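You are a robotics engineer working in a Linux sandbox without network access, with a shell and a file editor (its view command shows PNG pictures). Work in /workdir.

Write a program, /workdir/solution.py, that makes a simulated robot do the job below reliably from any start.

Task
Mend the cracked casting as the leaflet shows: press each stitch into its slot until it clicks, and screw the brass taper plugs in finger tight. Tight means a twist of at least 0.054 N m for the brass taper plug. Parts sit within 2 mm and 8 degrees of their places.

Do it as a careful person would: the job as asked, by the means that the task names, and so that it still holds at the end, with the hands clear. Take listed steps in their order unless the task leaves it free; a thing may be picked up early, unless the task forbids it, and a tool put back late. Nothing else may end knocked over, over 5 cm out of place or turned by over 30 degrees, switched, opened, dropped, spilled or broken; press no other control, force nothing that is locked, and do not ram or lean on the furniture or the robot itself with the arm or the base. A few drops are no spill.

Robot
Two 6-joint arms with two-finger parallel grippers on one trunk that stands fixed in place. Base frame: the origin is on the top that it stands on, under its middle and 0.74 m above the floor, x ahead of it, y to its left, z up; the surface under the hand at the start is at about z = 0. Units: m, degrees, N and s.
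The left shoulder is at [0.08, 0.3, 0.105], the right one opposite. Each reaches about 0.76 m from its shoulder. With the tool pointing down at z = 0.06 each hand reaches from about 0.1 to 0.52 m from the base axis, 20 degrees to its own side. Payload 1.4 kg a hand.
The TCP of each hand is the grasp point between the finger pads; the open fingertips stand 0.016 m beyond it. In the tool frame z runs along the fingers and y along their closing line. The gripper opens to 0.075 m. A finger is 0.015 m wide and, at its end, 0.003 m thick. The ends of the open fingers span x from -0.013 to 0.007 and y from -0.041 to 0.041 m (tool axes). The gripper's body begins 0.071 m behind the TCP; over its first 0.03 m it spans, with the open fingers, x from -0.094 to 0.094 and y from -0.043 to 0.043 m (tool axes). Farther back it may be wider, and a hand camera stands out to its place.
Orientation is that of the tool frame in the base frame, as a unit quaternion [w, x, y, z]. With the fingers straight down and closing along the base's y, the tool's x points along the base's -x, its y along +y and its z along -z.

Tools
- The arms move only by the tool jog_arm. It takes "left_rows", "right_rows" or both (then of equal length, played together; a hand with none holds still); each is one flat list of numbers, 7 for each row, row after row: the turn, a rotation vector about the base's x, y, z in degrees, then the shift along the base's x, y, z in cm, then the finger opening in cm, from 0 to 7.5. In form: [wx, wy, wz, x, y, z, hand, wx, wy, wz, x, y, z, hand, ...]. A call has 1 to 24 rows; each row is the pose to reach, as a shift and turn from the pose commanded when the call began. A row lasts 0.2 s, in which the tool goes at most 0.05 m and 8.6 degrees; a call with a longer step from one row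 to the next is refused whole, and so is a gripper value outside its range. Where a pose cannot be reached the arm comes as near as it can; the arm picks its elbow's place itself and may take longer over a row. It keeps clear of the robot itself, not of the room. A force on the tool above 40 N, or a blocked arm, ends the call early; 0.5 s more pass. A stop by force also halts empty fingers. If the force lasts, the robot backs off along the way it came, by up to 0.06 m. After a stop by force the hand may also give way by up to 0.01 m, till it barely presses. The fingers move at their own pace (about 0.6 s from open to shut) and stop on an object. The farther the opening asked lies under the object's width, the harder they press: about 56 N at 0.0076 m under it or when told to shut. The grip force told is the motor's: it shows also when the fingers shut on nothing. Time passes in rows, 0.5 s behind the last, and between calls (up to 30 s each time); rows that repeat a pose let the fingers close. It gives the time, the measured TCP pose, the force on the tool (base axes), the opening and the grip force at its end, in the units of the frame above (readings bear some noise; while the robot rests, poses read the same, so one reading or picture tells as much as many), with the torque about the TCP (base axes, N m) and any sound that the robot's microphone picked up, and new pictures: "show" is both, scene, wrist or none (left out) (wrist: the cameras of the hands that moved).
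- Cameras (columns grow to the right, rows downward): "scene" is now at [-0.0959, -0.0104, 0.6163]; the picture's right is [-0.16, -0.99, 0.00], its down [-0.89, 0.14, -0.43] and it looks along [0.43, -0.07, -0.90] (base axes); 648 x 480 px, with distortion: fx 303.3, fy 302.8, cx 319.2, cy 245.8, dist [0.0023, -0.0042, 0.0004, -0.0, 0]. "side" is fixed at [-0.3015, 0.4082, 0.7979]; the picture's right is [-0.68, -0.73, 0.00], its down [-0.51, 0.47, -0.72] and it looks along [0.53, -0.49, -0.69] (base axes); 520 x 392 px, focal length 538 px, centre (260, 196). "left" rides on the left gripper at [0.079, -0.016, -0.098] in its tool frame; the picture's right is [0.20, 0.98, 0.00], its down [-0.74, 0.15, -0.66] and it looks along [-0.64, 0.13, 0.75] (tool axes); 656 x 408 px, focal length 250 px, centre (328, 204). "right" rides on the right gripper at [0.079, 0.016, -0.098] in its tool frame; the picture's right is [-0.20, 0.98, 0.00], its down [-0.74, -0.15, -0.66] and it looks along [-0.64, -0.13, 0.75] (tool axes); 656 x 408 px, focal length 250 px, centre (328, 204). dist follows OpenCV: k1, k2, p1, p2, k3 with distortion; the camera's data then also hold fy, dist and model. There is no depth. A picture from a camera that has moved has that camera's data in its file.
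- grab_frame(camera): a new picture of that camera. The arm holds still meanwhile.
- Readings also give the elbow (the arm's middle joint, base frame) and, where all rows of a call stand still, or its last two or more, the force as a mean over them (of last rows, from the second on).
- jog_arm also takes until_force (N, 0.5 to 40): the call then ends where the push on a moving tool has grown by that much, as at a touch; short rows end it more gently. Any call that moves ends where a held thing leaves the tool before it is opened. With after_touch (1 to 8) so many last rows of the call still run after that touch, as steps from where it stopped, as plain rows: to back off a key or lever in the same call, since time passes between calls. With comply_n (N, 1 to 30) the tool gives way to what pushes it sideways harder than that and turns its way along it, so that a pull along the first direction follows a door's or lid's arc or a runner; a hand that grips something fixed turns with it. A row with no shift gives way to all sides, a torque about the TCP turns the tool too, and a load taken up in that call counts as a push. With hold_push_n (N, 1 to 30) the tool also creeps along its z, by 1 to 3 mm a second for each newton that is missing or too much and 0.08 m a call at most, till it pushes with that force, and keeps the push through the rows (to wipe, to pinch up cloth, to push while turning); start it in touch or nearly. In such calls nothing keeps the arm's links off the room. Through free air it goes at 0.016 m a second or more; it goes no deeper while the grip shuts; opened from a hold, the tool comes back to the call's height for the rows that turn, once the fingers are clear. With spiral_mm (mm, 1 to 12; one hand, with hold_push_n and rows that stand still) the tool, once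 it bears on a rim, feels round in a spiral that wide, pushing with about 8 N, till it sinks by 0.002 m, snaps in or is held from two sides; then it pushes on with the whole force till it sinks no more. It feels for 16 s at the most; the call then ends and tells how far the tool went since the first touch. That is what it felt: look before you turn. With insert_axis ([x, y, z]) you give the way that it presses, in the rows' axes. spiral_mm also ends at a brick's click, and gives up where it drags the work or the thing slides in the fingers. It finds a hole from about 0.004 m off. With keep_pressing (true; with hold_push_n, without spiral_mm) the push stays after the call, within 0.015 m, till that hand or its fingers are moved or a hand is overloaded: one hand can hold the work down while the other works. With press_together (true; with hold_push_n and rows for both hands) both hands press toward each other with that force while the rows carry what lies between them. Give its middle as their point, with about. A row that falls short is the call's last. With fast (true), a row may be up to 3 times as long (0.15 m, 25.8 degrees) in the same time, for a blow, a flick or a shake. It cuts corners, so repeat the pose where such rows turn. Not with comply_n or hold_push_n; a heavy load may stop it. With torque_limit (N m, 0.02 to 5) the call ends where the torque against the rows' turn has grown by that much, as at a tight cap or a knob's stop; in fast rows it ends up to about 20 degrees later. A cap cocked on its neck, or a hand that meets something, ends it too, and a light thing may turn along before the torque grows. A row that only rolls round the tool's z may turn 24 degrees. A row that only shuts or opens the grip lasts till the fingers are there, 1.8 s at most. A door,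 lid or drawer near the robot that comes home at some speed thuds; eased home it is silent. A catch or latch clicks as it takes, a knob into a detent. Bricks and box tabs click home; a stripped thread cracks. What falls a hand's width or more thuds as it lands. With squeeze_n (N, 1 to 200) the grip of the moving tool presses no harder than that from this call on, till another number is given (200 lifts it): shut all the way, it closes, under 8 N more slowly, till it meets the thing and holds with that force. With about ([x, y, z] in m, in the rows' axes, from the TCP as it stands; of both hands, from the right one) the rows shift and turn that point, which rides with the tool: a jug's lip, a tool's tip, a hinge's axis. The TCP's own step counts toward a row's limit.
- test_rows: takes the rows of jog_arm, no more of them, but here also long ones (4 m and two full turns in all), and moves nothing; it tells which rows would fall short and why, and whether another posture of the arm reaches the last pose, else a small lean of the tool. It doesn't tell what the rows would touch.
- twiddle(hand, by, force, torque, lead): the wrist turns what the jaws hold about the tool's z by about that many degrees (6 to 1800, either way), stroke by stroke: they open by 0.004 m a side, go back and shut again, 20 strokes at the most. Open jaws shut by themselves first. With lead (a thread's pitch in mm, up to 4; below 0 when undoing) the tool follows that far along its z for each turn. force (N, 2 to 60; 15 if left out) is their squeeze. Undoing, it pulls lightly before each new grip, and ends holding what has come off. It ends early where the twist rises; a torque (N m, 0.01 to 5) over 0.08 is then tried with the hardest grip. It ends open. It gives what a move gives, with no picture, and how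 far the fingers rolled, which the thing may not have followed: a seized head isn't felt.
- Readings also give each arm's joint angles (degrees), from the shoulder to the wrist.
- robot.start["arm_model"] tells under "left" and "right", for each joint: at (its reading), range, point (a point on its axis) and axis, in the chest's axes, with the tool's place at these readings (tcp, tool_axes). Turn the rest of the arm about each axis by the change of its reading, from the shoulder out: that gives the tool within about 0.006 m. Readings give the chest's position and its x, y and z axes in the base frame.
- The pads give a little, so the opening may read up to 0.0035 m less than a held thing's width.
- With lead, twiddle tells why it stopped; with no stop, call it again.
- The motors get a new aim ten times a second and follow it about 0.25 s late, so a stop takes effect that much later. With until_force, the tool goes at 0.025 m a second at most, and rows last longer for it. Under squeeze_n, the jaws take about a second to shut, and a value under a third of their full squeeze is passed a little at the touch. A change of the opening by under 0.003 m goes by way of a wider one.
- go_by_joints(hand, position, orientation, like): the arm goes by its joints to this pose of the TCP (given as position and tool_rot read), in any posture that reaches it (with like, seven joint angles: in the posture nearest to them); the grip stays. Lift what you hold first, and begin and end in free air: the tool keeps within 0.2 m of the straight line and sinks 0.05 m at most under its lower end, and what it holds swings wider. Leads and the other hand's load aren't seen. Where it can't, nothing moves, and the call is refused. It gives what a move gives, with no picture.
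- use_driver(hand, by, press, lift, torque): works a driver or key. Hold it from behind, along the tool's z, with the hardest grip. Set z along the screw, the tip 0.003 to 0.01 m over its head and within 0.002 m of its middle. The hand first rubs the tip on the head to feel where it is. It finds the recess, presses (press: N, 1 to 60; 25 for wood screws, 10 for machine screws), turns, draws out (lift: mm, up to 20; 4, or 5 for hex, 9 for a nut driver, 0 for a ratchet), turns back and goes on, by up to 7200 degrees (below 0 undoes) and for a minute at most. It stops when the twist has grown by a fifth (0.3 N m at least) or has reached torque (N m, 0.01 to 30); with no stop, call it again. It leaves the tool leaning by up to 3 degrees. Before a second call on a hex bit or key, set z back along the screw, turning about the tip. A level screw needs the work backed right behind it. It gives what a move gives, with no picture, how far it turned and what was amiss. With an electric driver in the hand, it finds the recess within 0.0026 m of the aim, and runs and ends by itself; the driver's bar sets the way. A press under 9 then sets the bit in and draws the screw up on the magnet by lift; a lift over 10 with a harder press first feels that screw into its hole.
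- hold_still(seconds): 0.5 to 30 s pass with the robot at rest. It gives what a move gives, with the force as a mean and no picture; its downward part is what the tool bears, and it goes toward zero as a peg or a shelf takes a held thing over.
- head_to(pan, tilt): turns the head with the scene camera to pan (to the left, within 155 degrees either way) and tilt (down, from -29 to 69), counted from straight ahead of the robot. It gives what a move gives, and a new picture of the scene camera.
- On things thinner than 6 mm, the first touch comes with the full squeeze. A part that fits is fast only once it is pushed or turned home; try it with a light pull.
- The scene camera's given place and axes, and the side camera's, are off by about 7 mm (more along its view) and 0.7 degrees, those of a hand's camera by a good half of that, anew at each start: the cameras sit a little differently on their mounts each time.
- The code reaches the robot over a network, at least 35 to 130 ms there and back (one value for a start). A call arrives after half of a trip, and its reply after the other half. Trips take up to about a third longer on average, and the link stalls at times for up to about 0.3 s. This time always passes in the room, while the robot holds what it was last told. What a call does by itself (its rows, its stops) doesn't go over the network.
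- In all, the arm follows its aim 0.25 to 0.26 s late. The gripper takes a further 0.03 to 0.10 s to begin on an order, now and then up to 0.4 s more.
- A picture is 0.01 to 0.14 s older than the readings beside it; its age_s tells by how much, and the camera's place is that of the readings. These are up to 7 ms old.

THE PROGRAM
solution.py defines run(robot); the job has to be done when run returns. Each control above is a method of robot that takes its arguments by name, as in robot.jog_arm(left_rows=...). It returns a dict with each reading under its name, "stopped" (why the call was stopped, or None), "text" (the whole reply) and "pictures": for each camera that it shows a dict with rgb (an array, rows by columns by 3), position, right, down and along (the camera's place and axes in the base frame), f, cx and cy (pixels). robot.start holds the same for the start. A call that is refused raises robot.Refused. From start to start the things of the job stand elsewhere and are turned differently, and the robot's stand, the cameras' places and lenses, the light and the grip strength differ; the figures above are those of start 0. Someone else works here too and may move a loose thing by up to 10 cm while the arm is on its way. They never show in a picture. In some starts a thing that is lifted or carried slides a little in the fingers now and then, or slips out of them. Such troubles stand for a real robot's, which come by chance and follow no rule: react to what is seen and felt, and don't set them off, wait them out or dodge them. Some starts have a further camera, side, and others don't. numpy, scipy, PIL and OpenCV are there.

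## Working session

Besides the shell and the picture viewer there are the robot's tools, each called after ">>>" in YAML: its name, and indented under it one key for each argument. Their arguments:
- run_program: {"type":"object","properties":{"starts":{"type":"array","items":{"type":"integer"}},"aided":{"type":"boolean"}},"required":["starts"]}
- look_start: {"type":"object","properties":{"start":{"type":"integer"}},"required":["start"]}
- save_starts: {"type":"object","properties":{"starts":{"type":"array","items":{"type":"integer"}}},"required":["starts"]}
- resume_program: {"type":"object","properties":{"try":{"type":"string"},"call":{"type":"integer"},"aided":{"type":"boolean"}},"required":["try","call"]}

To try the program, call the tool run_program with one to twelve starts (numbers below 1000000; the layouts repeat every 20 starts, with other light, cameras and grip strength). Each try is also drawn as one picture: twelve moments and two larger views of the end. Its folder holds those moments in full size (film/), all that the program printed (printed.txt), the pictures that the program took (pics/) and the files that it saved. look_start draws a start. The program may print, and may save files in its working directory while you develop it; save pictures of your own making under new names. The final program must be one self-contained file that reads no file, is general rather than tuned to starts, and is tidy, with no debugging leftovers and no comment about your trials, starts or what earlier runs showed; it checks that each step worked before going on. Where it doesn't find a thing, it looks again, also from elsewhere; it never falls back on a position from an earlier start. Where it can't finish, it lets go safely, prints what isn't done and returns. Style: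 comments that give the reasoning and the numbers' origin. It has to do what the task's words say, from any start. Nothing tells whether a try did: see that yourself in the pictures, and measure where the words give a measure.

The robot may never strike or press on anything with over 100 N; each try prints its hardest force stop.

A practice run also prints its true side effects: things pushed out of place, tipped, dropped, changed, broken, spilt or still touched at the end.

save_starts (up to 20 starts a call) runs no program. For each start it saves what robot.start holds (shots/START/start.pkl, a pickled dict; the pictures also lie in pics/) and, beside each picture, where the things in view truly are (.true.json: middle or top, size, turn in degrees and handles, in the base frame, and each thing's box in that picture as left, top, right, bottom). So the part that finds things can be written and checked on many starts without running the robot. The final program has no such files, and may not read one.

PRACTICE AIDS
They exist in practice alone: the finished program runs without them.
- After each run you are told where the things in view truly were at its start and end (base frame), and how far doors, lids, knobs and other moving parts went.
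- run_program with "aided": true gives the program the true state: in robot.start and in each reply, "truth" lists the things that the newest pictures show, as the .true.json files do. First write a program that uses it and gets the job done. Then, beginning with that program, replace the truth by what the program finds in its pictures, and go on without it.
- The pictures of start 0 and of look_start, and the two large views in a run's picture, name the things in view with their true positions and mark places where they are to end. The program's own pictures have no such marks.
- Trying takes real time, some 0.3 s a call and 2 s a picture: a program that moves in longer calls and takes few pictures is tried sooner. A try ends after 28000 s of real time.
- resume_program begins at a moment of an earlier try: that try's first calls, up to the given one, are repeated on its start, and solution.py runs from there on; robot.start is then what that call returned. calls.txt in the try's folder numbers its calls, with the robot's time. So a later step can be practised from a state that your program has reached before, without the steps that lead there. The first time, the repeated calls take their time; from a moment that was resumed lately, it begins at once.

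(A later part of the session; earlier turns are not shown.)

```bash
cd /workdir && cat src/e_gripper.py src/f_hand.py src/g_bench.py
```

```text
# ---------------------------------------------------------------- the gripper as its camera sees it

# Straight edges of the right hand's fingers (mm, tool frame, shut): which finger, then both ends
# in such an order that the finger lies to the left in the picture. The left hand is the mirror image.
FINGER_EDGES = np.array([
    (-1, 7.1, -3.4, 11.7, 6.9, -7.3, -10.1), (-1, 7.2, -8.9, -14.9, 7.0, -22.0, -46.5),
    (-1, 5.8, -23.9, -49.7, 5.7, -24.0, -65.2), (-1, -46.0, -1.9, -30.2, -7.3, 0.3, 12.6),
    (1, 6.6, 7.6, -9.7, 6.7, 3.8, 11.3), (1, 6.8, 24.9, -52.0, 6.9, 9.5, -15.5),
    (1, 6.5, 25.6, -59.7, 6.5, 25.6, -54.6), (-1, -4.2, -0.1, 16.1, 3.0, -0.1, 16.3),
    (1, -5.5, -0.5, 15.0, -58.3, 2.8, -43.5), (1, -40.7, 25.2, -60.9, 4.3, 25.3, -61.0),
    (-1, 7.7, 34.1, -63.4, 6.8, 20.5, -62.8)])
EDGES_WHEN_NARROW = 8  # the others are hidden under an opening of 50 mm

# A finger's cross-sections (mm): z, the x of its sloping back, and its thickness. Its front is flat.
FINGER = np.array([(16.3, -4.3, 3), (-11, -29, 7.5), (-52, -62, 25), (-70, -62, 25)]) * MM
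FINGER_FRONT, FINGERTIP, WIDE_OPEN = 6.8 * MM, 16.8 * MM, 75 * MM


def camera_as_drawn(side):
    """The hand camera's pose in the tool frame, as the robot's description gives it."""
    right, along = np.array([0.203 * side, 0.9792, 0]), np.array([-0.6424, 0.133 * side, 0.7547])
    axes = Rotation.from_matrix(np.array([right, np.cross(along, right), along]).T).as_matrix()
    return pose([0.079, -0.016 * side, -0.0983], axes)


class FingerEdges:
    """The fingers' edges at an opening, in the frame of the camera as it is drawn."""

    colour = "black"

    def __init__(self, side, gap):
        edges = FINGER_EDGES[:None if gap > 50 * MM else EDGES_WHEN_NARROW]
        ends = (edges[:, 1:].reshape(-1, 2, 3) * MM + edges[:, :1, None] * Y_AXIS * gap / 2) * [1, -side, 1]
        self.side, self.ends = side, carry(inv(camera_as_drawn(side)), ends)

    def contour(self, view, frame):
        share = np.linspace(0, 1, 12)[:, None]
        along = np.diff(view.project(carry(frame, self.ends)), axis=1)[:, 0]
        outward = along[:, ::-1] * [self.side, -self.side] / norm(along, axis=1)[:, None]
        points = self.ends[:, :1] * (1 - share) + self.ends[:, 1:] * share
        return points.reshape(-1, 3), np.repeat(outward, len(share), 0)


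def finger_pieces(gap, sign):
    """One finger and the rail behind it as convex pieces."""
    rings = [grid([back, FINGER_FRONT], sign * (gap / 2 + np.array([-0.7 * MM, thick])), [z])
             for z, back, thick in FINGER]
    return [grid([FINGER_FRONT], [-0.065, 0.065], [-0.062, -0.12])] + [np.r_[a, b] for a, b in zip(rings, rings[1:])]


def finger_points():
    """Points on the finger at +y when shut, closer together towards its tip."""
    points = []
    for z in np.array([16.8, 12, 7, 2, -4, -11, -20, -30, -41, -52]) * MM:
        back, thick = (np.interp(-z, -FINGER[:, 0], FINGER[:, k]) for k in (1, 2))
        points.append(grid(np.linspace(back, FINGER_FRONT, int((FINGER_FRONT - back) / (8 * MM)) + 2), [0, thick], [z]))
    return np.concatenate(points)


# The body's lowest corners (motor, rail, camera) are where it meets a flat surface when tilted.
FINGER_POINTS = finger_points()
BODY_POINTS = np.r_[grid(np.linspace(-95, -20, 5), [-40, -20, 0, 20, 40], [-52]),
                    grid([-45, -20, 7], [-65, -40, -20, 0, 20, 40, 65], [-60]),
                    grid([45, 65, 86], [-40, -20, 0, 20, 40], [-88]),
                    grid([-95, 94], [-40, 0, 40], [-125]), grid([-45, 7], [-65, 65], [-100])] * MM


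def hand_points(gap):
    finger = FINGER_POINTS + Y_AXIS * gap / 2
    return np.r_[finger, finger * [1, -1, 1]], BODY_POINTS


# ---------------------------------------------------------------- moving a hand

# How far a joint's aim must lead it before friction lets it arrive.
FRICTION_LEAD = np.array([0.07, 0.1, 0.12, 0.5, 0.5, 0.6]) * DEG
TOUCH = 7  # N: just above what the joints' friction feigns on a slow descent
PARKED = np.array([-80, -10, 105, 70, 90, 0]) * DEG  # turned outwards, clear of the work and of the other arm
HOVER = 28 * MM  # a hand arrives and leaves this far above where it works


class Trouble(Exception):
    """A step did not work out; the hand is still where the step left it."""


def distance_to_rod(points, start, end):
    share = ((points - start) @ (end - start) / norm(end - start) ** 2).clip(0, 1)
    return norm(points - start - share[:, None] * (end - start), axis=1).min()


def in_steps(joints, goal, step):
    count = int(np.abs(goal - joints).max() / step) + 1
    return list(np.linspace(joints, goal, count + 1)[1:])


class Hand:
    """One arm. Its poses, such as its last `goal`, are true ones; `aim` and `read` are the motors'."""

    def __init__(self, robot, name):
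        self.robot, self.name, self.side = robot, name, 1 if name == "left" else -1
        self.model, self.mount = ArmModel(self.side), camera_as_drawn(self.side)
        self.sounds, self.adrift, self.held = [], True, None
        self.take(robot.start)
        self.aim, self.goal, self.opening = self.read, self.where(), WIDE_OPEN

    def take(self, reply):
        self.reply = reply
        w, x, y, z = reply[self.name + "_tool_rot"]
        self.read = pose(reply[self.name + "_position"], Rotation.from_quat([x, y, z, w]).as_matrix())
        self.gap = reply[self.name + "_finger_gap"]
        self.joints = solve_joints(self.read, self.side)
        self.model.moved_to(self.joints)
        self.sounds.append(str(reply.get("heard")))
        return reply

    def where(self):
        return self.model.tool(self.joints)

    def reaches(self, tool, margin):
        return room_to_limits(self.model.readings_for(tool), margin) > 0

    def rows(self, aims):
        """The robot's rows for these aims; their turns run on past half a circle without a jump."""
        rows, last = [], np.zeros(3)
        for aim in aims:
            shift, turn = difference(aim, self.aim)
            last = min(turn, turn * (1 - 2 * np.pi / max(norm(turn), 1e-9)), key=lambda way: norm(way - last))
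            rows += [*last / DEG, *shift * 100, self.opening * 100]
        return {self.name + "_rows": [float(value) for value in rows]}

    def near_body(self, path):
        body = np.concatenate([carry(links(joints, self.side)[0], BODY_POINTS) for joints in path])
        base = arm_base(self.side)
        return min(distance_to_rod(body, 0 * Z_AXIS, Z_AXIS), distance_to_rod(body, base * [1, 1, 0], base)) < 0.11

    def refused(self, path):
        """The indices of those joint readings that the robot says it would fall short of."""
        text = self.robot.test_rows(**self.rows([links(joints, self.side)[0] for joints in path]))["text"]
        return {int(row) - 1 for row in re.findall(r"\d+", text.split("(")[0])}

    def may_pass(self, path):
        """Whether the robot's guard against its own mast and base lets the arm go along a path."""
        path = path[::-(len(path) // 22 + 1)][::-1]
        return not (self.near_body(path) and self.refused(path))

    def may_stand(self, tool):
        """Whether that guard allows a pose, even if it should turn out 4 mm nearer to the mast or base."""
        body = min(np.zeros(3), arm_base(self.side), key=lambda axis: norm((axis - tool[:3, 3])[:2]))
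        inward = rot_z(heading(body - tool[:3, 3]))[:, 0] * 4 * MM
        poses = [self.model.readings_for(shifted(tool, inward + Z_AXIS * z)) for z in (HOVER, 0)]
        if any(joints is None for joints in poses) or not self.near_body(poses):
            return True
        via = np.r_[poses[0][0], PARKED[1:]]
        path = [*np.linspace(self.joints, via, 7)[1:], *np.linspace(via, poses[0], 6)[1:], poses[1]]
        return not self.refused(path) & {len(path) - 2, len(path) - 1}

    def jog(self, aims, per_call=22, show="none", **options):
        """Play these aims; False if the robot stopped or fell short."""
        for first in range(0, len(aims), per_call):
            chunk, last = aims[first:first + per_call], first + per_call >= len(aims)
            reply = self.take(self.robot.jog_arm(**self.rows(chunk), show=show if last else "none", **options))
            if reply["stopped"] or any("out of reach" in key for key in reply):
                self.aim, self.goal, self.adrift = self.read, self.where(), True
                return False
            self.aim = chunk[-1]
        return True

    def anchor(self):
        """After a stop the robot's command is known only roughly; in free air, set it anew."""
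        if self.adrift:
            aim, reading = self.read, lambda key: self.reply[f"{self.name}_{key}"]
            with suppress(self.robot.Refused):
                self.take(self.robot.go_by_joints(hand=self.name, position=reading("position"),
                                                  orientation=reading("tool_rot"), like=reading("joint angles")))
                self.aim, self.adrift = aim, False

    def readings_for(self, tool):
        joints = self.model.readings_for(tool)
        if room_to_limits(joints) < 0:
            raise Trouble("out of reach")
        return joints

    def aim_at(self, tool, extra=0.0):
        """An aim that leads each joint towards a pose by what its friction holds it back."""
        goal = self.readings_for(tool)
        error = goal - self.joints
        return links(goal + FRICTION_LEAD * np.tanh(error / (0.15 * DEG)) + extra * error, self.side)[0]

    def aims_to(self, tool, step):
        shift, turn = difference(tool, self.goal)
        count = int(max(norm(shift) / step, norm(turn) / (6 * DEG))) + 1
        start, self.goal = self.goal, tool
        return [self.aim_at(between(start, tool, k / count)) for k in range(1, count + 1)]

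    def line(self, tool, step=10 * MM):
        if not self.jog(self.aims_to(tool, step)):
            raise Trouble("the hand was held up")

    def rise(self, height, step=8 * MM):
        self.line(raised(self.goal, height), step)
        self.anchor()

    def follow(self, waypoints):
        """Go by the joints, in rows of up to 35 mm and 8 degrees, with a rest at each corner."""
        aims, joints = [self.aim], solve_joints(self.aim, self.side)
        for goal in waypoints:
            fine = [links(step, self.side)[0] for step in in_steps(joints, goal, 0.25 * DEG)]
            for aim in fine:
                shift, turn = difference(aim, aims[-1])
                if norm(shift) > 32 * MM or norm(turn) > 7 * DEG:
                    aims.append(aim)
            aims, joints = aims + [fine[-1]] * (1 + (len(fine) > 1)), goal
        self.goal = self.model.tool(joints)
        if not self.jog(aims[1:]):
            raise Trouble("the arm was held up")

    def settle(self, tool):
        """Come to within about a millimetre of a pose; the joints stick and slip by as much."""
        way = self.aims_to(tool, 10 * MM)[:-1]
        for extra in (0, 0.3):
            if not self.jog(way + [self.aim_at(tool, extra)] * 3):
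                raise Trouble("the hand was held up")
            way = []
            if norm(difference(tool, self.where())[0]) < 0.7 * MM:
                break
        note("   settled", np.concatenate(difference(tool, self.where())) / spread(1, 1), extra)  # DEV

    def push(self, tool, force):
        """Go slowly down towards a pose; True if the push grew by this force on the way."""
        path = [self.aim] + self.aims_to(tool, 2 * MM)
        if self.jog(path[1:], until_force=force):
            return False
        if not self.reply["stopped"]:
            raise Trouble("out of reach")
        # After a touch the command lies on the rows' line, as far along as the tool got.
        shares = np.linspace(0, 1, 11)
        self.aim = min((between(a, b, share) for a, b in zip(path, path[1:]) for share in shares),
                       key=lambda aim: abs(aim[2, 3] - self.read[2, 3]))
        self.goal = raised(tool, self.where()[2, 3] - tool[2, 3])
        return True

    def touch(self, tool):
        """True if something is met on the way down. Friction may feign that, but not twice at one height."""
        height = np.inf
        while self.push(tool, TOUCH):
            if height - self.goal[2, 3] < 1 * MM:
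                return True
            height = self.goal[2, 3]
        return False

    def grip(self, opening, **options):
        self.opening = opening
        self.jog([self.aim], **options)

    def picture(self):
        """The arm creeps for some tenths of a second, and pictures lag: so wait two rows."""
        self.jog([self.aim] * 2, show="wrist")
        return self.reply["pictures"][self.name]

    def look(self):
        """A view past the finger on the camera's side; the other one hides nothing that is between them."""
        return self.past_finger(View(self.picture(), self.where() @ self.mount), -self.side)

    def past_finger(self, view, sign):
        return view.behind([carry(self.where(), piece) for piece in finger_pieces(self.gap, sign)])

    def find_own_camera(self):
        """Learn how the camera sits on the hand, from the fingers at two openings."""
        camera, sights = self.where() @ camera_as_drawn(self.side), []
        for opening in (20 * MM, 60 * MM):
            self.grip(opening)
            sights.append((View(self.picture(), camera), FingerEdges(self.side, self.gap)))
        fit = fit_pose(sights, camera, spread(3, 0.4), (24, 16, 10, 6, 4, 3))
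        self.mount = camera_as_drawn(self.side) @ inv(fit.frame) @ camera
        return fit.matched > 0.5 * fit.in_sight


# ---------------------------------------------------------------- what is on the bench, and what may not touch

Box = namedtuple("Box", "frame half")


def box_between(frame, low, high):
    low, high = np.array(low), np.array(high)
    return Box(frame @ pose((low + high) / 2), (high - low) / 2)


BASE_PLATES = [box_between(pose(arm_base(side) * [1, 1, 0]), [-0.04, -0.105, 0], [0.04, 0.105, 0.02]) for side in (1, -1)]


def corners(box):
    return carry(box.frame, grid([-1, 1], [-1, 1], [-1, 1]) * box.half)


def distances(points, boxes):
    """How far each point lies outside the nearest box (below 0: inside)."""
    nearest = np.ones(len(points))
    for frame, half in boxes:
        beyond = np.abs((points - frame[:3, 3]) @ frame[:3, :3]) - half
        nearest = np.minimum(nearest, norm(beyond.clip(0), axis=1) + beyond.max(1).clip(None, 0))
    return nearest


def part_box(kind, frame):
    if kind == "plug":
        return box_between(frame, [-7 * MM, -6.5 * MM, 0], [7 * MM, 6.5 * MM, PLUG_LENGTH])
    half = (LOBES[kind] - 1) / 2 * PITCH + STITCH_RADIUS
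    return box_between(frame, [-half, -STITCH_RADIUS, 0], [half, STITCH_RADIUS, STITCH_HEIGHT])


class Part:
    """A stitch or a plug. Its place is the index into PLACES once it has been put there."""

    def __init__(self, kind, frame, score=0.0):
        self.kind, self.frame, self.score = kind, frame, score
        self.place = None

    def box(self):
        return part_box(self.kind, self.frame)

    def middle(self):
        return self.box().frame[:3, 3]


class Bench:
    """What is known of the bench. The world's frame is the one in which the casting was first seen."""

    def __init__(self, casting=None, tall=()):
        self.casting, self.tall, self.blocks, self.parts = casting, list(tall), [], []
        self.bare = np.zeros((0, 3))  # spots where a part may be set down
        self.failed = []  # grasps that did not work: the hand's name and the tool's pose
        self.missed = []  # parts that were not there when a hand came for them

    def low(self):
        if self.casting is None:
            return []
        return [box_between(self.casting, np.r_[-CASTING_HALF, -CASTING_TOP], np.r_[CASTING_HALF, 0])] + self.blocks

    def loose(self, kind=None):
        return [part for part in self.parts if part.place is None and kind in (None, part.kind)]

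    def placed(self):
        return [part for part in self.parts if part.place is not None]

    def boxes(self, without=None):
        return self.tall + self.low() + BASE_PLATES + [part.box() for part in self.parts if part is not without]

    def room(self, hand, joints, gap, boxes):
        """The least distance from an arm to these boxes; below 0 also if it would touch the table."""
        tool = hand.model.tool(joints)
        fingers, body = (carry(tool, points) for points in hand_points(gap))
        _, places, _ = links(hand.model.true_joints(joints, hand.model.errors), hand.side)
        arm = np.r_[np.linspace(places[2], places[3], 5), places[4:5]] + hand.model.errors[:3]
        if min(fingers[:, 2].min(), body[:, 2].min() - 2 * MM, arm[:, 2].min() - 45 * MM) < 1 * MM:
            return -1.0
        # The body's points lie 20 mm apart, so they count as balls; so do the forearm's.
        radii = np.r_[np.zeros(len(fingers)), np.full(len(body), 7 * MM), np.full(len(arm), 45 * MM)]
        near = [box for box in boxes if norm(box.frame[:2, 3] - tool[:2, 3]) < norm(box.half) + 0.2]
        return (distances(np.r_[fingers, body, arm], near) - radii).min()
```

```bash
cd /workdir && cat src/h_scene.py src/i_find.py
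```

```text
# ---------------------------------------------------------------- finding the big things

# The leaflet is an A3 sheet that leans back on a stand. Its three dark pictures (mm, from the
# middle of its lower edge: to the left and up the sheet) tell where it is.
LEAFLET_LEAN = 27 * DEG
LEAFLET_PRINT = Solid("dark", [np.insert(np.array(quad), 0, 0, 1) @ rot_y(LEAFLET_LEAN).T * MM for quad in (
    [(-52, 104), (-189, 104), (-189, 26), (-52, 26)], [(102, 55), (86, 116), (-41, 84), (-25, 22)],
    [(204, 192), (194, 232), (111, 210), (122, 170)])], rim=10 * MM)
BLOCK_HEIGHT, TESTER_SIZE = 22 * MM, np.array([0.11, 0.24, 0.11])


def search_mouths(view, casting, span, heights, sigma):
    """The casting's pose from its empty slots and holes, when it is known only roughly."""
    shape = mouths(PLACES)
    tries = sorted((slide(view, shape, nudged(casting, np.r_[0, 0, z * MM, 0, 0, yaw * DEG]), span)
                    for yaw in range(-9, 10, 3) for z in heights), key=lambda found: -found[0])
    fits = [fit_pose([(view, shape)], casting, sigma, (8, 6, 4, 3, 2, 2), frame) for _, frame in tries[:4]]
    return max(fits, key=lambda fit: fit.matched)


def find_casting(view):
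    """Try each green patch within the arms' reach; only the casting has the pattern of mouths."""
    fits = []
    for pixels in blobs(view, "green", 12, 400):
        points = view.on_plane(pixels, CASTING_TOP)
        middle = np.percentile(points, [2, 98], 0).mean(0)
        if 0.1 < middle[0] < 0.6 and abs(middle[1]) < 0.6:
            fits.append(search_mouths(view, pose(middle), 14, [0], spread((20, 20, 0.1), (0.1, 0.1, 5))))
    best = max(fits, key=lambda fit: fit.matched, default=None)
    return best.frame if best and best.matched > 0.5 * len(mouths(PLACES).points) else None


def find_leaflet(view, casting):
    """Boxes for the sheet and for the stand behind it, which lies beyond the casting."""
    tries = [slide(view, LEAFLET_PRINT, pose(casting[:3, 3] * [1, 1, 0] + [0.18, y, 0], rot_z(yaw * DEG)), 40)
             for y in (-0.1, 0, 0.1) for yaw in (-14, -7, 0, 7, 14)]
    score, frame = max((slide(view, LEAFLET_PRINT, frame, 8) for _, frame in tries), key=lambda found: found[0])
    if score < 0.5:
        return None
    frame = fit_pose([(view, LEAFLET_PRINT)], frame, spread((20, 20, 0.1), (0.1, 0.1, 5)), (6, 4, 3, 2)).frame
    return [box_between(frame @ pose(rotation=rot_y(LEAFLET_LEAN)), [-6 * MM, -0.215, 0], [0.08, 0.215, 0.3]),
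            box_between(frame, [-6 * MM, -0.215, 0], [0.2, 0.215, 0.012])]


def find_tester(view):
    """Boxes for the teal tester of the other job and for the chart that stands behind it.

    Seen from above, only its lower edges lie where they seem to lie on the table; all the rest
    seems farther away. So its near corner is the nearest that any of its pixels seems, less a
    margin for the very foot, which lies in shadow.
    """
    mask = cv2.morphologyEx((view.paint("teal") > 0.5).astype(np.uint8), cv2.MORPH_OPEN, np.ones((2, 2)))
    _, labels, stats, _ = cv2.connectedComponentsWithStats(mask)
    boxes = []
    for label in np.flatnonzero(stats[1:, cv2.CC_STAT_AREA] > 800) + 1:
        points = view.on_plane(np.argwhere(labels == label)[:, ::-1], 0)
        right = points[:, 1].min()
        corner = pose([points[points[:, 1] < right + 0.1, 0].min(), right, 0])
        if 0.15 < corner[0, 3] < 0.7 and 0 < right < 0.5:
            boxes += [box_between(corner, [-25 * MM, -15 * MM, 0], TESTER_SIZE + 5 * MM),
                      box_between(corner, [TESTER_SIZE[0], -0.05, 0], [0.3, 0.4, 0.35])]
    return boxes


CELL = 2 * MM
MAP_X, MAP_Y = np.arange(0.05, 0.6, CELL), np.arange(-0.75, 0.45, CELL)


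def top_view(views, paint, heights):
    """A map of the share of views in which each spot has a colour at all these heights, and of their number."""
    spots = grid(MAP_X, MAP_Y, [0]).reshape(len(MAP_X), len(MAP_Y), 3)
    votes, seen = np.zeros(spots.shape[:2]), np.zeros(spots.shape[:2])
    for view in views:
        pixels = [view.project(spots + Z_AXIS * z) for z in heights]
        clear = np.where(view.hidden > 0, 0, 1).astype("f")
        clear[[0, -1]], clear[:, [0, -1]] = 0, 0
        weight = np.min([sample(clear, at) for at in pixels], 0) * (np.abs(view.depth(spots) - 0.23) < 0.19)
        votes += weight * np.min([sample(paint(view), at) for at in pixels], 0)
        seen += weight
    return votes / (seen + 0.01), seen


def find_blocks(views):
    """The wooden blocks: a spot is under one if it shows wood both at its foot and at its top."""
    wood = top_view(views, lambda view: view.paint("wood"), (2 * MM, BLOCK_HEIGHT - 2 * MM))[0]
    mask = cv2.morphologyEx(cv2.blur(wood, (3, 3)), cv2.MORPH_CLOSE, np.ones((3, 3))) > 0.3
    mask = cv2.morphologyEx(mask.astype(np.uint8), cv2.MORPH_OPEN, np.ones((7, 7)))
    blocks = []
    for contour in cv2.findContours(mask, cv2.RETR_EXTERNAL, cv2.CHAIN_APPROX_SIMPLE)[0]:
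        (column, row), (wide, deep), angle = cv2.minAreaRect(contour)
        if wide * deep * CELL ** 2 > 0.05 ** 2:
            frame = pose([MAP_X[0] + row * CELL, MAP_Y[0] + column * CELL, BLOCK_HEIGHT / 2], rot_z(-angle * DEG))
            blocks.append(Box(frame, np.array([(deep + 1) * CELL, (wide + 1) * CELL, BLOCK_HEIGHT]) / 2))
    return blocks


def find_bare_spots(views):
    """Spots on the table, 20 mm apart, with nothing dark or coloured within 30 mm."""
    things, seen = top_view(views, lambda view: np.maximum(view.paint("black"), ramp(view.saturation, 0.25, 0.1)), [3 * MM])
    free = cv2.distanceTransform(((things < 0.5) & (seen > 0.5)).astype(np.uint8), cv2.DIST_L2, 3) * CELL
    spots = grid(MAP_X[::10], MAP_Y[::10], [0])[free[::10, ::10].ravel() > 30 * MM]
    return spots[(spots[:, 0] > 0.14) & (np.abs(spots[:, 1]) < 0.6)]


# ---------------------------------------------------------------- finding the parts

# The heights at which a part's lowest point may rest over a block (in a drilled hole, in a groove,
# on top) and over the casting (in a hole or slot, on top).
RESTS_ON_BLOCK, RESTS_ON_CASTING = np.array([11, 16, 21]) * MM, np.array([13, 18, 24]) * MM
FOUND = 0.45  # the least score of a part; things that merely look alike stay below 0.4


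def upright(frame):
    return frame[2, 2] > cos(25 * DEG)


def support(bench, point):
    """The top of the casting or block under a point, or of the table."""
    under = [box for box in bench.low() if distances(np.r_[point[:2], 10 * MM][None], [box])[0] < 0]
    return max((2 * box.half[2] for box in under), default=0.0)


def shapes_of(bench, kind, frame):
    """An upright stitch is known by its discs; any other also by its bare steel."""
    if kind == "plug":
        sunk = support(bench, frame[:3, 3]) - frame[2, 3] if upright(frame) else 0.0
        return [part_shape(kind, sunk=sunk)]
    return [part_shape(kind)] + [steel_shape(kind)] * (not upright(frame))


def stances(kind, colour, along, toward):
    """The ways in which a part may lie to make a patch of this colour that is longest `along`."""
    turns = along + np.array([-14, 0, 14]) * DEG
    if kind == "plug":
        return [rot_z(0), rot_z(30 * DEG)] + [rot_z(turn + flip) @ rot_x(np.pi / 2)
                                              for turn in turns for flip in (-np.pi / 2, np.pi / 2)]
    if colour == "steel":
        return [rot_z(turn) @ rot_x(roll) for turn in turns for roll in (-np.pi / 2, np.pi / 2, np.pi)]
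    return ([rot_z(along) @ rot_x(roll) for roll in (0, -np.pi / 2, np.pi / 2)]
            + [rot_z(toward + turn * DEG) @ rot_y(np.pi / 2) for turn in (-50, -25, 0, 25, 50)])


def guesses(bench, view, colour, kinds):
    """For each patch of a colour in a view, the few poses of parts that explain it best."""
    kinds = [kind for kind in kinds if COLOUR[kind] == colour or colour == "steel" and kind != "plug"]
    if not kinds:
        return
    for pixels in blobs(view, colour, {"steel": 0, "brass": 2, "yellow": 5}.get(colour, 9), 150 if colour == "steel" else 25):
        flat, centre = view.on_plane(pixels, 10 * MM), pixels.mean(0)
        middle = flat.mean(0)
        spreads, axes = np.linalg.eigh(np.cov(flat[:, :2].T))
        if (norm(middle - view.camera[:3, 3]) > 0.45 or not 0.03 < middle[0] < 0.62 or middle[1] < -0.76
                or spreads[1] > (35 * MM) ** 2 or spreads[0] > (11 * MM) ** 2):
            continue
        top = max(support(bench, view.on_plane(centre, z * MM)) for z in (25, 35, 45))
        rests = [0.0, *(() if top == 0 else RESTS_ON_CASTING if top > BLOCK_HEIGHT else RESTS_ON_BLOCK)]
        found = []
        for kind, rest in product(kinds, rests):
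            shape = steel_shape(kind) if colour == "steel" else part_shape(kind)
            for rotation in stances(kind, colour, heading(axes[:, 1]), heading(view.camera[:3, 3] - middle)):
                frame = pose(rotation=rotation)
                frame = raised(frame, rest - corners(part_box(kind, frame))[:, 2].min())
                seen = carry(frame, np.concatenate(shape.bodies)).mean(0)
                frame = shifted(frame, view.on_plane(centre, seen[2]) - seen)
                under = support(bench, part_box(kind, frame).frame[:3, 3])
                if (rest > 0) == (under > 0) and (rest > under - 3 * MM or upright(frame)):
                    found.append((*slide(view, shape, frame, 4), kind, shape))
        found.sort(key=lambda guess: -guess[0])
        for score, frame, kind, shape in found[:4]:
            if score > max(0.35, found[0][0] - 0.15):
                yield Part(kind, fit_pose([(view, shape)], frame, lying_sigma(frame, 4, 0.3, 12, 0.3), (3, 2)).frame)


def lying_sigma(frame, shift, height, turn, tilt):
    """How well a resting part's pose is known: it may slide and turn about the vertical, but hardly more."""
    return spread((shift, shift, height), tilt + turn * frame[2, :3] ** 2)


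def ribbed(view, kind, frame):
    """From 0 to 1: how plainly the side that faces the camera is striped once for each lobe."""
    along = (np.arange(8 * LOBES[kind]) / 8 + (1 / 8 - LOBES[kind]) / 2) * PITCH
    side = np.sign((view.camera[:3, 3] - frame[:3, 3]) @ frame[:3, 1]) * 4 * MM
    points = grid(along, [side], np.array([5, 8.5, 12]) * MM).reshape(-1, 3, 3)
    level = sample(view.value, view.project(carry(frame, points))).mean(1)
    wave = abs(((level - level.mean()) * np.exp(2j * np.pi * along / PITCH)).mean()) * np.sqrt(2)
    return ramp(wave / (level.std() + 0.02), 0.35, 0.3)


def sights_of(bench, part, views, span):
    """Each view that should show a part, with the shape it shows and how well it does."""
    middle, sights = part.middle(), []
    for view, shape in product(views, shapes_of(bench, part.kind, part.frame)):
        way = view.camera[:3, 3] - middle
        if norm(way) > 0.45 or view.depth(middle) < 0.05 or not shape.faces(view, part.frame):
            continue
        points = carry(part.frame, np.concatenate(shape.bodies)[::5])
        lines = points + np.linspace(0.03, 0.3, 10)[:, None, None] * way
        unblocked = (distances(lines.reshape(-1, 3), bench.low()) > 0).reshape(10, -1).all(0)
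        if (view.shows(view.project(points)) & unblocked).mean() > 0.7:
            score, frame = slide(view, shape, part.frame, span)
            if shape.colour == "steel":
                score *= ribbed(view, part.kind, frame)
            sights.append((score, view, shape))
    return sights


def agreement(sights):
    """The mean score without the worst quarter, for the shape that fits worse; few views are doubted."""
    means = []
    for colour in {shape.colour for _, _, shape in sights}:
        scores = np.sort([score for score, _, shape in sights if shape.colour == colour])
        means.append(scores[len(scores) // 4:].mean())
    views = len({id(view) for _, view, _ in sights})
    return min(means, default=0.0) * views / (views + 0.25)


def overlap(part, other):
    return min(distances(a.middle()[None], [b.box()])[0] for a, b in ((part, other), (other, part))) < 4 * MM


def find_parts(bench, views):
    """The parts, besides the known ones, on which the views agree; each hides its pixels from those after it."""
    parts = []

    def lacking(kind):
        return KIT[kind] > sum(part.kind == kind for part in parts + bench.parts)

    def ruled_out(part):
        return (any(overlap(part, other) for other in parts + bench.parts)
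                or sum(overlap(part, other) for other in bench.missed) > 1)

    views = [view.behind([corners(box) for box in BASE_PLATES + [part.box() for part in bench.parts]]) for view in views]
    for least, colours in ((0.65, [*COLOUR.values()]), (FOUND, [*COLOUR.values(), "steel"])):
        kinds = [kind for kind in KIT if lacking(kind)]
        found = [part for view, colour in product(views, colours) for part in guesses(bench, view, colour, kinds)]
        for part in found:
            part.score = agreement(sights_of(bench, part, views, 3))
        for part in sorted(found, key=lambda part: -part.score):
            if part.score < least or not lacking(part.kind) or ruled_out(part):
                continue
            alikes = [Part(part.kind, frame, part.score) for frame in look_alikes(part.kind, part.frame)]
            part, sights = max(((alike, sights_of(bench, alike, views, 3)) for alike in alikes),
                               key=lambda pair: agreement(pair[1]))
            if agreement(sights) > least:
                good = [(view, shape) for score, view, shape in sights if score > 0.5 * part.score]
                part.frame = fit_pose(good, part.frame, resting_sigma(bench, part, 5, 0.15), (4, 3, 2)).frame
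                parts.append(part)
                views = [view.behind([corners(part.box())]) for view in views]
    return parts


def resting_sigma(bench, part, shift, height):
    """A plug that stands in a hole may lean; all else lies flat."""
    in_hole = part.kind == "plug" and support(bench, part.frame[:3, 3]) > part.frame[2, 3] + 1 * MM
    return lying_sigma(part.frame, shift, height, 12, 8 if in_hole else 0.6)
```

```bash
cd /workdir && cat src/j_plan.py src/k_cell.py
```

```text
# ---------------------------------------------------------------- choosing grasps and moves

PAD = np.array([-0.5 * MM, 0, FINGERTIP - 5 * MM])  # the spot of the pads that is laid on a part
TIP_CORNERS = grid([FINGER[0, 1], FINGER_FRONT], [0], [FINGERTIP])
ENTERED = 5.5 * MM  # a stitch is let go this deep in its slot, while the fingertips still clear the casting
PITCHES = np.array([0, 15, -15, 30, -30, -35, 40, 48, -45]) * DEG

# The tool's pose and the closing axis are in the part's frame; `low` grasps reach down to the table.
Grasp = namedtuple("Grasp", "tool closing width low cost")
Move = namedtuple("Move", "part hand grasp opening target final")

# How far each finger stays off the part and off everything else, and how far the elbow stays from
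# straight, where its friction makes the hand jerky: first with room to spare, then barely.
Ease = namedtuple("Ease", "slack margin bend")
ROOMY, TIGHT = Ease(8 * MM, 5 * MM, 15 * DEG), Ease(4.5 * MM, 1.5 * MM, 7 * DEG)


def up_axis(frame):
    """Which of a part's own axes points most nearly up."""
    axis = np.argmax(np.abs(frame[2, :3]))
    return np.eye(3)[axis] * np.sign(frame[2, axis])


def holds(kind, frame):
    """Where a part can be pinched: closing axis, width, spot, least height of the fingertips, cost."""
    if kind == "plug" and upright(frame):
        return [(rot_z(turn * DEG)[:, 1], HEAD_FLATS, Z_AXIS * 31 * MM, 20 * MM, 0) for turn in (0, 60, 120)]
    if kind == "plug":
        return [(np.cross(up_axis(frame), Z_AXIS), 14 * MM, Z_AXIS * 27 * MM, 1.5 * MM, 0)]
    # Over a neck the pads bear on two lobes, so that the stitch lines up with them.
    lobes = lobe_centres(kind, 13.5 * MM)
    floor = 8.3 * MM if upright(frame) else 1.5 * MM
    return ([(Y_AXIS, 2 * STITCH_RADIUS, neck, floor, abs(neck[0]) / (10 * MM)) for neck in (lobes[1:] + lobes[:-1]) / 2]
            + [(X_AXIS, np.ptp(lobes[:, 0]) + 2 * STITCH_RADIUS, Z_AXIS * 12 * MM, 1.5 * MM, 3 + LOBES[kind] ** 2 / 8),
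               (Z_AXIS, STITCH_HEIGHT, Z_AXIS * STITCH_HEIGHT / 2, 1.5 * MM, 2)])


def grasps(kind, frame):
    """All grasps of a resting part with the fingers closing level, the plainest first."""
    up, found = up_axis(frame), []
    bottom = (corners(part_box(kind, np.eye(4))) @ up).min() + (kind == "plug" and not upright(frame)) * 0.5 * MM
    for (axis, width, spot, floor, cost), sign, pitch in product(holds(kind, frame), (1, -1), PITCHES):
        if abs(axis @ up) < 0.5:
            rotation = np.array([np.cross(up, sign * axis), sign * axis, -up]).T @ rot_y(-pitch)
            tool = pose(spot - rotation @ PAD, rotation)
            height = (carry(tool, TIP_CORNERS) @ up).min() - bottom
            tool = shifted(tool, up * max(0, floor - height))
            found.append(Grasp(tool, axis, width, max(height, floor) < 3 * MM, cost + abs(pitch) / (10 * DEG)))
    return sorted(found, key=lambda grasp: grasp.cost)


def place_frame(bench, index, foot):
    """The frame of a part in its place, with its foot at this height."""
    return bench.casting @ pose(PLACES[index][1] + Z_AXIS * (foot - CASTING_TOP))


def beside(bench, kind, frame):
    """A pose on the bare top of the casting: between a slot and the next hole, or next to a hole."""
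    return shifted(frame, bench.casting[:3, :3] @ (X_AXIS * 14 * MM if kind == "plug" else -Y_AXIS * 10.5 * MM))


def nearest_first(hands, point):
    return sorted(hands, key=lambda hand: norm(point - arm_base(hand.side)))


def plug_grasp(hole, yaw):
    """The tool's pose when it holds the head of a plug that stands at `hole`."""
    rotation = pointing_down(yaw)
    return pose(hole[:3, 3] + Z_AXIS * 31 * MM - rotation @ PAD, rotation)


class Planner:
    """Finds the next move that brings a part towards its place: there at once, or to a better spot first."""

    def __init__(self, bench, hands, part, index):
        self.bench, self.part, self.kind, self.index = bench, part, part.kind, index
        self.hands = nearest_first(hands, part.middle())
        self.boxes, self.known = bench.boxes(without=part), {}
        self.spots = self.free_spots(part)

    def remember(self, key, compute):
            self.known[key] = compute()

    def free_spots(self, part):
        """Bare spots of the table, roomy ones and those on the way to the casting first."""
        spots = self.bench.bare + Z_AXIS * 5 * MM
        room = distances(spots, self.boxes)
        way = norm(spots - self.bench.casting[:3, 3], axis=1) + norm(spots - part.middle(), axis=1)
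        order = np.argsort(0.12 * way - np.minimum(room, 60 * MM))
        return self.bench.bare[[k for k in order if room[k] > 25 * MM]]

    def fits(self, hand, tool, opening, margin, bend=ROOMY.bend):
        """Whether the hand can come straight down to a pose without touching anything."""
        path = [hand.model.readings_for(raised(tool, z)) for z in (0, HOVER / 2, HOVER)]
        return (all(room_to_limits(joints, 3 * DEG) > 0 and joints[2] > LOWEST[2] + bend for joints in path)
                and all(self.bench.room(hand, joints, opening, self.boxes) > margin for joints in path)
                and hand.may_stand(tool))

    def can_pick(self, hand, frame, grasp, ease):
        tool = frame @ grasp.tool
        tried = any(name == hand.name and (np.abs(offset(tool, failed)) < spread(6, 10)).all()
                    for name, failed in self.bench.failed)
        return not tried and self.fits(hand, tool, opening_for(grasp, ease), ease.margin, ease.bend)

    def stroke(self, hand):
        """The yaw at which the longest free clockwise stroke about the plug's hole begins, and its length."""
        holes = [place_frame(self.bench, self.index, foot) for foot in (SEATED_FOOT, CASTING_TOP)]
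        out = heading(holes[0][:3, 3] - arm_base(hand.side))
        free = {turn: all(self.fits(hand, plug_grasp(hole, out + turn * DEG), 22 * MM, 4 * MM) for hole in holes)
                for turn in range(-105, 106, 15)}
        for length, middle in product((180, 120, 60), (0, 15, -15, 30, -30, 45, -45, 60, -60, 75, -75)):
            if all(free.get(turn) for turn in range(middle - length // 2, middle + length // 2 + 1, 15)):
                return out + (middle + length / 2) * DEG, length * DEG
        return None

    def target(self, hand, grasp):
        """Where a part so held stands on its place in the casting, if the hand can bring it there."""
        frame = place_frame(self.bench, self.index, CASTING_TOP)
        if self.kind == "plug":
            stroke = self.remember(hand.name, lambda: self.stroke(hand))
            if stroke and grasp.cost == 0:
                return pose(frame[:3, 3], pointing_down(stroke[0]) @ grasp.tool[:3, :3].T)
        elif grasp.closing[1]:
            options = [frame @ pose(rotation=rot_z(turn)) for turn in (0, np.pi)]
            options = [frame for frame in options if self.fits(hand, raised(frame, -ENTERED) @ grasp.tool, 19 * MM, 2 * MM)
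                       and self.fits(hand, beside(self.bench, self.kind, frame) @ grasp.tool, 12 * MM, 2 * MM)]
            return max(options, key=lambda frame: room_to_limits(hand.readings_for(frame @ grasp.tool)), default=None)
        return None

    def direct(self, frame, ease):
        """Only the arm that is nearer to the place is steady enough there."""
        hand = nearest_first(self.hands, place_frame(self.bench, self.index, 0)[:3, 3])[0]
        if frame[2, 2] > cos(6 * DEG):
            for grasp in grasps(self.kind, frame):
                target = self.remember(grasp.tool.tobytes(), lambda: self.target(hand, grasp))
                if target is not None and self.can_pick(hand, frame, grasp, ease):
                    return Move(self.part, hand, grasp, opening_for(grasp, ease), target, True)
        return None

    def settings(self, up, grasp, to_upright):
        """The turns about the closing axis after which a held part can be set down, with the lean it then has.

        A stitch rights itself from a lean of up to 30 degrees, a plug from hardly any.
        """
        side = np.cross(up, grasp.closing)
        for new_up, lean in product((up, side, -side), (0,) if self.kind == "plug" else (0, 10, -10)):
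            if new_up[2] > 0.9 or not to_upright and new_up[2] > -0.9 and (new_up is up or self.kind == "short"):
                rest = np.array([np.cross(grasp.closing, new_up), grasp.closing, new_up])
                leaning = on_table(self.kind, rot_y(lean * DEG) @ rest)
                fingers, body = (carry(leaning @ grasp.tool, points)[:, 2].min() for points in hand_points(0))
                if fingers > 1.2 * MM and body > 4 * MM:
                    yield on_table(self.kind, rest), leaning

    def set_down(self, hand, grasp, opening, settings, good, count):
        """The first spot and yaw at which the hand can set the part down so that it rests in a good pose."""
        reach = norm(self.spots[:, :2] - arm_base(hand.side)[:2], axis=1)
        spots = self.spots[(reach > 0.17) & (reach < 0.4)]
        for (rest, leaning), spot, yaw in product(settings, spread_out(spots, count), range(0, 360, 30)):
            frame = pose(spot, rot_z(yaw * DEG))
            room = distances(corners(part_box(self.kind, frame @ rest)), self.boxes).min()
            if room > 15 * MM and self.fits(hand, frame @ leaning @ grasp.tool, opening, 6 * MM) and good(frame @ rest):
                return frame @ leaning
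        return None

    def relay(self, frame, ease, depth):
        """A move to the table after which `depth` more are enough; with 0, any that leaves the part upright."""
        def good(rest):
            key = depth, (rest.round(4) + 0.0).tobytes()
            return depth == 0 or self.remember(
                key, lambda: self.direct(rest, ROOMY) if depth == 1 else self.relay(rest, ROOMY, 1))

        tried = 0
        for grasp, hand in product(grasps(self.kind, frame), self.hands):
            settings = list(self.settings(up_axis(frame), grasp, depth == 1))
            if settings and tried < 12 and self.can_pick(hand, frame, grasp, ease):
                opening, tried = opening_for(grasp, ease), tried + 1
                target = self.set_down(hand, grasp, opening, settings, good, 4 if depth == 2 else 12)
                if target is not None:
                    return Move(self.part, hand, grasp, opening, target, False)
        return None


def next_move(bench, hands, index):
    """The easiest move towards filling a place, with any part of its kind."""
    planners = [Planner(bench, hands, part, index) for part in bench.loose(PLACES[index][0])]
    for depth, ease, planner in product(range(3), (ROOMY, TIGHT), planners):
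        move = planner.relay(planner.part.frame, ease, depth) if depth else planner.direct(planner.part.frame, ease)
        if move:
            return move
    return None


def move_aside(bench, hands, parts):
    """A move that takes one of these parts to a free spot of the table."""
    moves = (Planner(bench, hands, part, None).relay(part.frame, ease, 0) for ease, part in product((ROOMY, TIGHT), parts))
    return next(filter(None, moves), None)


def opening_for(grasp, ease):
    return min(grasp.width + 2 * ease.slack, WIDE_OPEN)


def on_table(kind, rotation):
    """A part so turned, with its middle over the origin and its lowest corner on the table."""
    box = corners(part_box(kind, pose(rotation=rotation)))
    return pose(-np.r_[box.mean(0)[:2], box[:, 2].min()], rotation)


def at_rest(kind, frame):
    """The pose in which a part comes to rest on the table when it is let go with a slight lean."""
    level = rot(np.cross(frame[:3, :3] @ up_axis(frame), Z_AXIS)) @ frame[:3, :3]
    return shifted(on_table(kind, level), part_box(kind, frame).frame[:3, 3] * [1, 1, 0])


def spread_out(spots, count):
    """The first few spots that are at least 40 mm apart."""
    kept = []
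    for spot in spots:
        if len(kept) < count and all(norm(spot - other) > 40 * MM for other in kept):
            kept.append(spot)
    return kept


# ---------------------------------------------------------------- getting about and looking around

CRUISE = 62 * MM  # above a plug that stands on a block or on the casting

# A held part's pose in the tool frame, as it is believed to be and as the camera last gave it.
Held = namedtuple("Held", "part move frame seen")


class Cell:
    """Both arms and what they know of the bench. One arm works while the other is parked."""

    def __init__(self, robot):
        self.robot, self.bench = robot, Bench()
        self.hands, self.working = [Hand(robot, "right"), Hand(robot, "left")], None

    def load(self, hand, joints):
        """Points on what the hand carries."""
        if hand.held is None:
            return np.zeros((0, 3))
        return corners(part_box(hand.held.part.kind, hand.model.tool(joints) @ hand.held.frame))

    def lowest(self, hand, joints):
        points = carry(hand.model.tool(joints), np.concatenate(hand_points(hand.gap)))
        return np.r_[points, self.load(hand, joints)][:, 2].min()

    def lifted(self, hand, joints, height):
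        """Leaning the upper arm back lifts the hand, and never leaves the arm's reach."""
        while self.lowest(hand, joints) < height and joints[1] > -70 * DEG:
            joints = joints - np.eye(6)[1] * 1.5 * DEG
        return joints

    def route(self, hand, goal):
        """Up, across and down, at the least height that clears all; if need be by way of a roomy posture."""
        start = solve_joints(hand.aim, hand.side)
        tall = self.bench.tall + [part.box() for part in self.bench.loose() if part.middle()[2] > 22 * MM
                                  and not (hand.held and hand.held.part is part)]

        def room(joints):
            return self.bench.room(hand, joints, hand.gap, tall)

        margin = min(12 * MM, room(start) - 2 * MM, room(goal) - 2 * MM)
        roomy = np.r_[(start[0] + goal[0]) / 2, PARKED[1:]]
        for middle, height in product(([], [roomy]), CRUISE + np.array([0, 20, 45, 75, 110]) * MM):
            corners_ = [self.lifted(hand, joints, height) for joints in [start, *middle, goal]]
            across = [step for a, b in zip(corners_, corners_[1:]) for step in in_steps(a, b, 3 * DEG)]
            path = in_steps(start, corners_[0], 3 * DEG) + across + in_steps(corners_[-1], goal, 3 * DEG)
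            if (all(self.lowest(hand, joints) > CRUISE - 4 * MM for joints in across)
                    and all(room(joints) > margin for joints in path) and hand.may_pass(path)):
                return corners_ + [goal]
        raise Trouble("no free way")

    def park(self):
        if self.working:
            self.working.anchor()
            self.working.follow(self.route(self.working, PARKED))
            self.working = None

    def travel(self, hand, tool):
        if self.working is not hand:
            self.park()
            self.working = hand
        hand.anchor()
        hand.follow(self.route(hand, hand.readings_for(tool)))

    def find_big_things(self):
        """Get the arms out of the way, and find the casting and the tall things with the head's camera."""
        for hand in self.hands:
            hand.anchor()
            hand.follow([hand.joints - np.eye(6)[1] * 10 * DEG, PARKED])
        casting = leaflet = None
        for pan, tilt in ((-15, 58), (0, 52), (-30, 52), (15, 62)):
            view = self.head_view(pan, tilt)
            casting = find_casting(view)
            leaflet = casting is not None and find_leaflet(view, casting)
            if leaflet:
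                break
        if not leaflet:
            raise Trouble("the casting and its leaflet were not found")
        self.bench = Bench(casting, leaflet + find_tester(self.head_view(20, 58)))

    def head_view(self, pan, tilt):
        picture = self.robot.head_to(pan=pan, tilt=tilt)["pictures"]["scene"]
        return View(picture, camera_pose(picture))

    def sight_casting(self, hand, view):
        """Correct the arm's model, and with it the view's camera, by where the casting appears."""
        bench, tool = self.bench, hand.where()
        placed = bench.placed()
        bodies = [corners(part.box()) for part in bench.parts if part.kind == "plug"
                  and not (hand.held and hand.held.part is part)]
        clear = hand.past_finger(view, hand.side).behind(bodies + [self.load(hand, hand.joints)])
        shift, turn = hand.model.uncertainty()
        if not placed and (shift > 4 * MM or turn > 1.2 * DEG):
            fit = search_mouths(clear, bench.casting, 60, range(-20, 21, 10), spread(30, 5))
        else:
            empty = [place for k, place in enumerate(PLACES) if k not in [part.place for part in placed]]
            shapes = [mouths(empty)] if empty else []
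            shapes += [part_shape(part.kind, PLACES[part.place][1] - Z_AXIS * SLOT_DEPTH)
                       for part in placed if part.kind != "plug"]
            fit = fit_pose([(clear, shape) for shape in shapes], bench.casting, spread(10, 3), (8, 5, 3, 2, 2))
        seen = fit.matched > max(40, 0.5 * fit.in_sight)
        if seen:
            hand.model.learn(inv(tool) @ fit.frame, bench.casting, fit.weight)
            view.camera = hand.where() @ hand.mount
        note("casting", hand.name, fit.matched, fit.in_sight, offset(hand.where(), tool) / spread(1, 1))  # DEV
        return seen

    def vantage(self, hand, tool):
        """Whether a pose is good for looking from: well within reach, and far from everything."""
        if not hand.reaches(tool, 6 * DEG):
            return False
        joints = hand.readings_for(tool)
        room = self.bench.room(hand, joints, hand.gap, self.bench.tall)
        return room > 15 * MM + hand.model.uncertainty()[0] and hand.may_stand(tool)

    def calibrate(self, hand):
        """Learn an arm's errors by looking at the casting with the wrist turned in many ways."""
        centre, base = self.bench.casting[:3, 3], arm_base(hand.side)
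        sightings, camera_known = 0, False
        for turn, pitch, roll, aside in ((0, 0, 0, 0), (40, -10, 8, 0.06), (90, 10, 0, 0.07), (-45, 0, -8, -0.05),
                                         (-100, 15, 0, -0.04), (-20, 15, 6, 0.05), (20, -15, -6, -0.05)):
            rotation = pointing_down(heading(centre - base) + turn * DEG, pitch * DEG, roll * DEG)
            across = np.cross(Z_AXIS, centre - base) / norm(centre - base) * aside
            tools = (pose((centre + (base - centre) * share + across) * [1, 1, 0] + Z_AXIS * 0.105, rotation)
                     for share in np.arange(0, 0.7, 0.05))
            tool = next((tool for tool in tools if self.vantage(hand, tool)), None)
            if tool is None or not in_sight(tool @ hand.mount, centre[None], 0.5)[0]:
                continue
            self.travel(hand, tool)
            camera_known = camera_known or hand.find_own_camera()
            hand.grip(10 * MM)
            sightings += camera_known and self.sight_casting(hand, hand.look())
        if sightings < 2:
            raise Trouble(f"the {hand.name} hand's camera did not find the casting")

    def lookouts(self, spots):
        """Poses to look from, and for each which spots it shows from which of six directions."""
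        options = []
        for hand, azimuth, radius, turn in product(self.hands, range(-75, 91, 15), (0.22, 0.3, 0.38), range(-105, 106, 35)):
            out = -hand.side * azimuth * DEG
            place = arm_base(hand.side) + rot_z(out)[:, 0] * radius
            tool = pose([*place[:2], 0.1], pointing_down(out + turn * DEG, -10 * DEG))
            if 0.15 < place[0] and place[1] < 0.3 and hand.reaches(tool, 6 * DEG):
                camera = tool @ hand.mount
                direction = np.round(heading((camera[:3, 3] - spots).T) / (60 * DEG)) % 6
                shown = in_sight(camera, spots, 0.34) & ~behind_fingers(carry(inv(tool), spots), hand.mount)
                options.append((hand, tool, shown[:, None] & (direction[:, None] == np.arange(6))))
        return options

    def look_around(self, near=None):
        """Yield views of the bench, each time the one that shows most of what has been seen least."""
        spots = grid(np.arange(0.06, 0.56, 0.03), np.arange(-0.75, 0.42, 0.03), [0])
        likely = (np.abs(spots[:, 0] - 0.29) < 0.2) & (np.abs(spots[:, 1] + 0.18) < 0.5)
        wanted = np.ones((len(spots), 6)) * (0.05 + likely)[:, None]
        if near is not None:
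            wanted *= (1 + 200 * np.exp(-(norm(spots - near, axis=1) / 0.12) ** 2))[:, None]
        options = self.lookouts(spots)

        def worth(option):
            hand, tool, shown = option
            way = np.abs(hand.readings_for(tool) - hand.joints).max() if hand is self.working else 600 * DEG
            return (wanted * shown).sum() / (1 + way / (400 * DEG))

        while options:
            hand, tool, shown = options.pop(int(np.argmax([worth(option) for option in options])))
            if self.vantage(hand, tool):
                self.travel(hand, tool)
                view = hand.look()
                self.sight_casting(hand, view)
                wanted[shown.any(1)] *= 0.45
                wanted[shown] *= 0.2
                yield hand.past_finger(view, hand.side).behind([corners(box) for box in self.bench.tall])


def in_sight(camera, points, farthest):
    """Which points a hand's camera has well within its picture (656 x 408 px at 250 px focal length)."""
    local = carry(inv(camera), points)
    return (np.abs(local[:, :2]) < local[:, 2:] * [1.15, 0.72]).all(1) & (norm(local, axis=1) < farthest)


def behind_fingers(points, mount):
    """Which points, in the tool frame, the nearly shut fingers hide: a wedge behind their front face."""
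    eye = mount[:3, 3]
    front = eye + (points - eye) * (eye[0] - FINGER_FRONT) / np.maximum(eye[0] - points[:, :1], 1e-6)
    return (front[:, 2] < FINGERTIP + 3 * MM) & (np.abs(front[:, 1]) < 12 * MM + 0.3 * (FINGERTIP - front[:, 2]))
```

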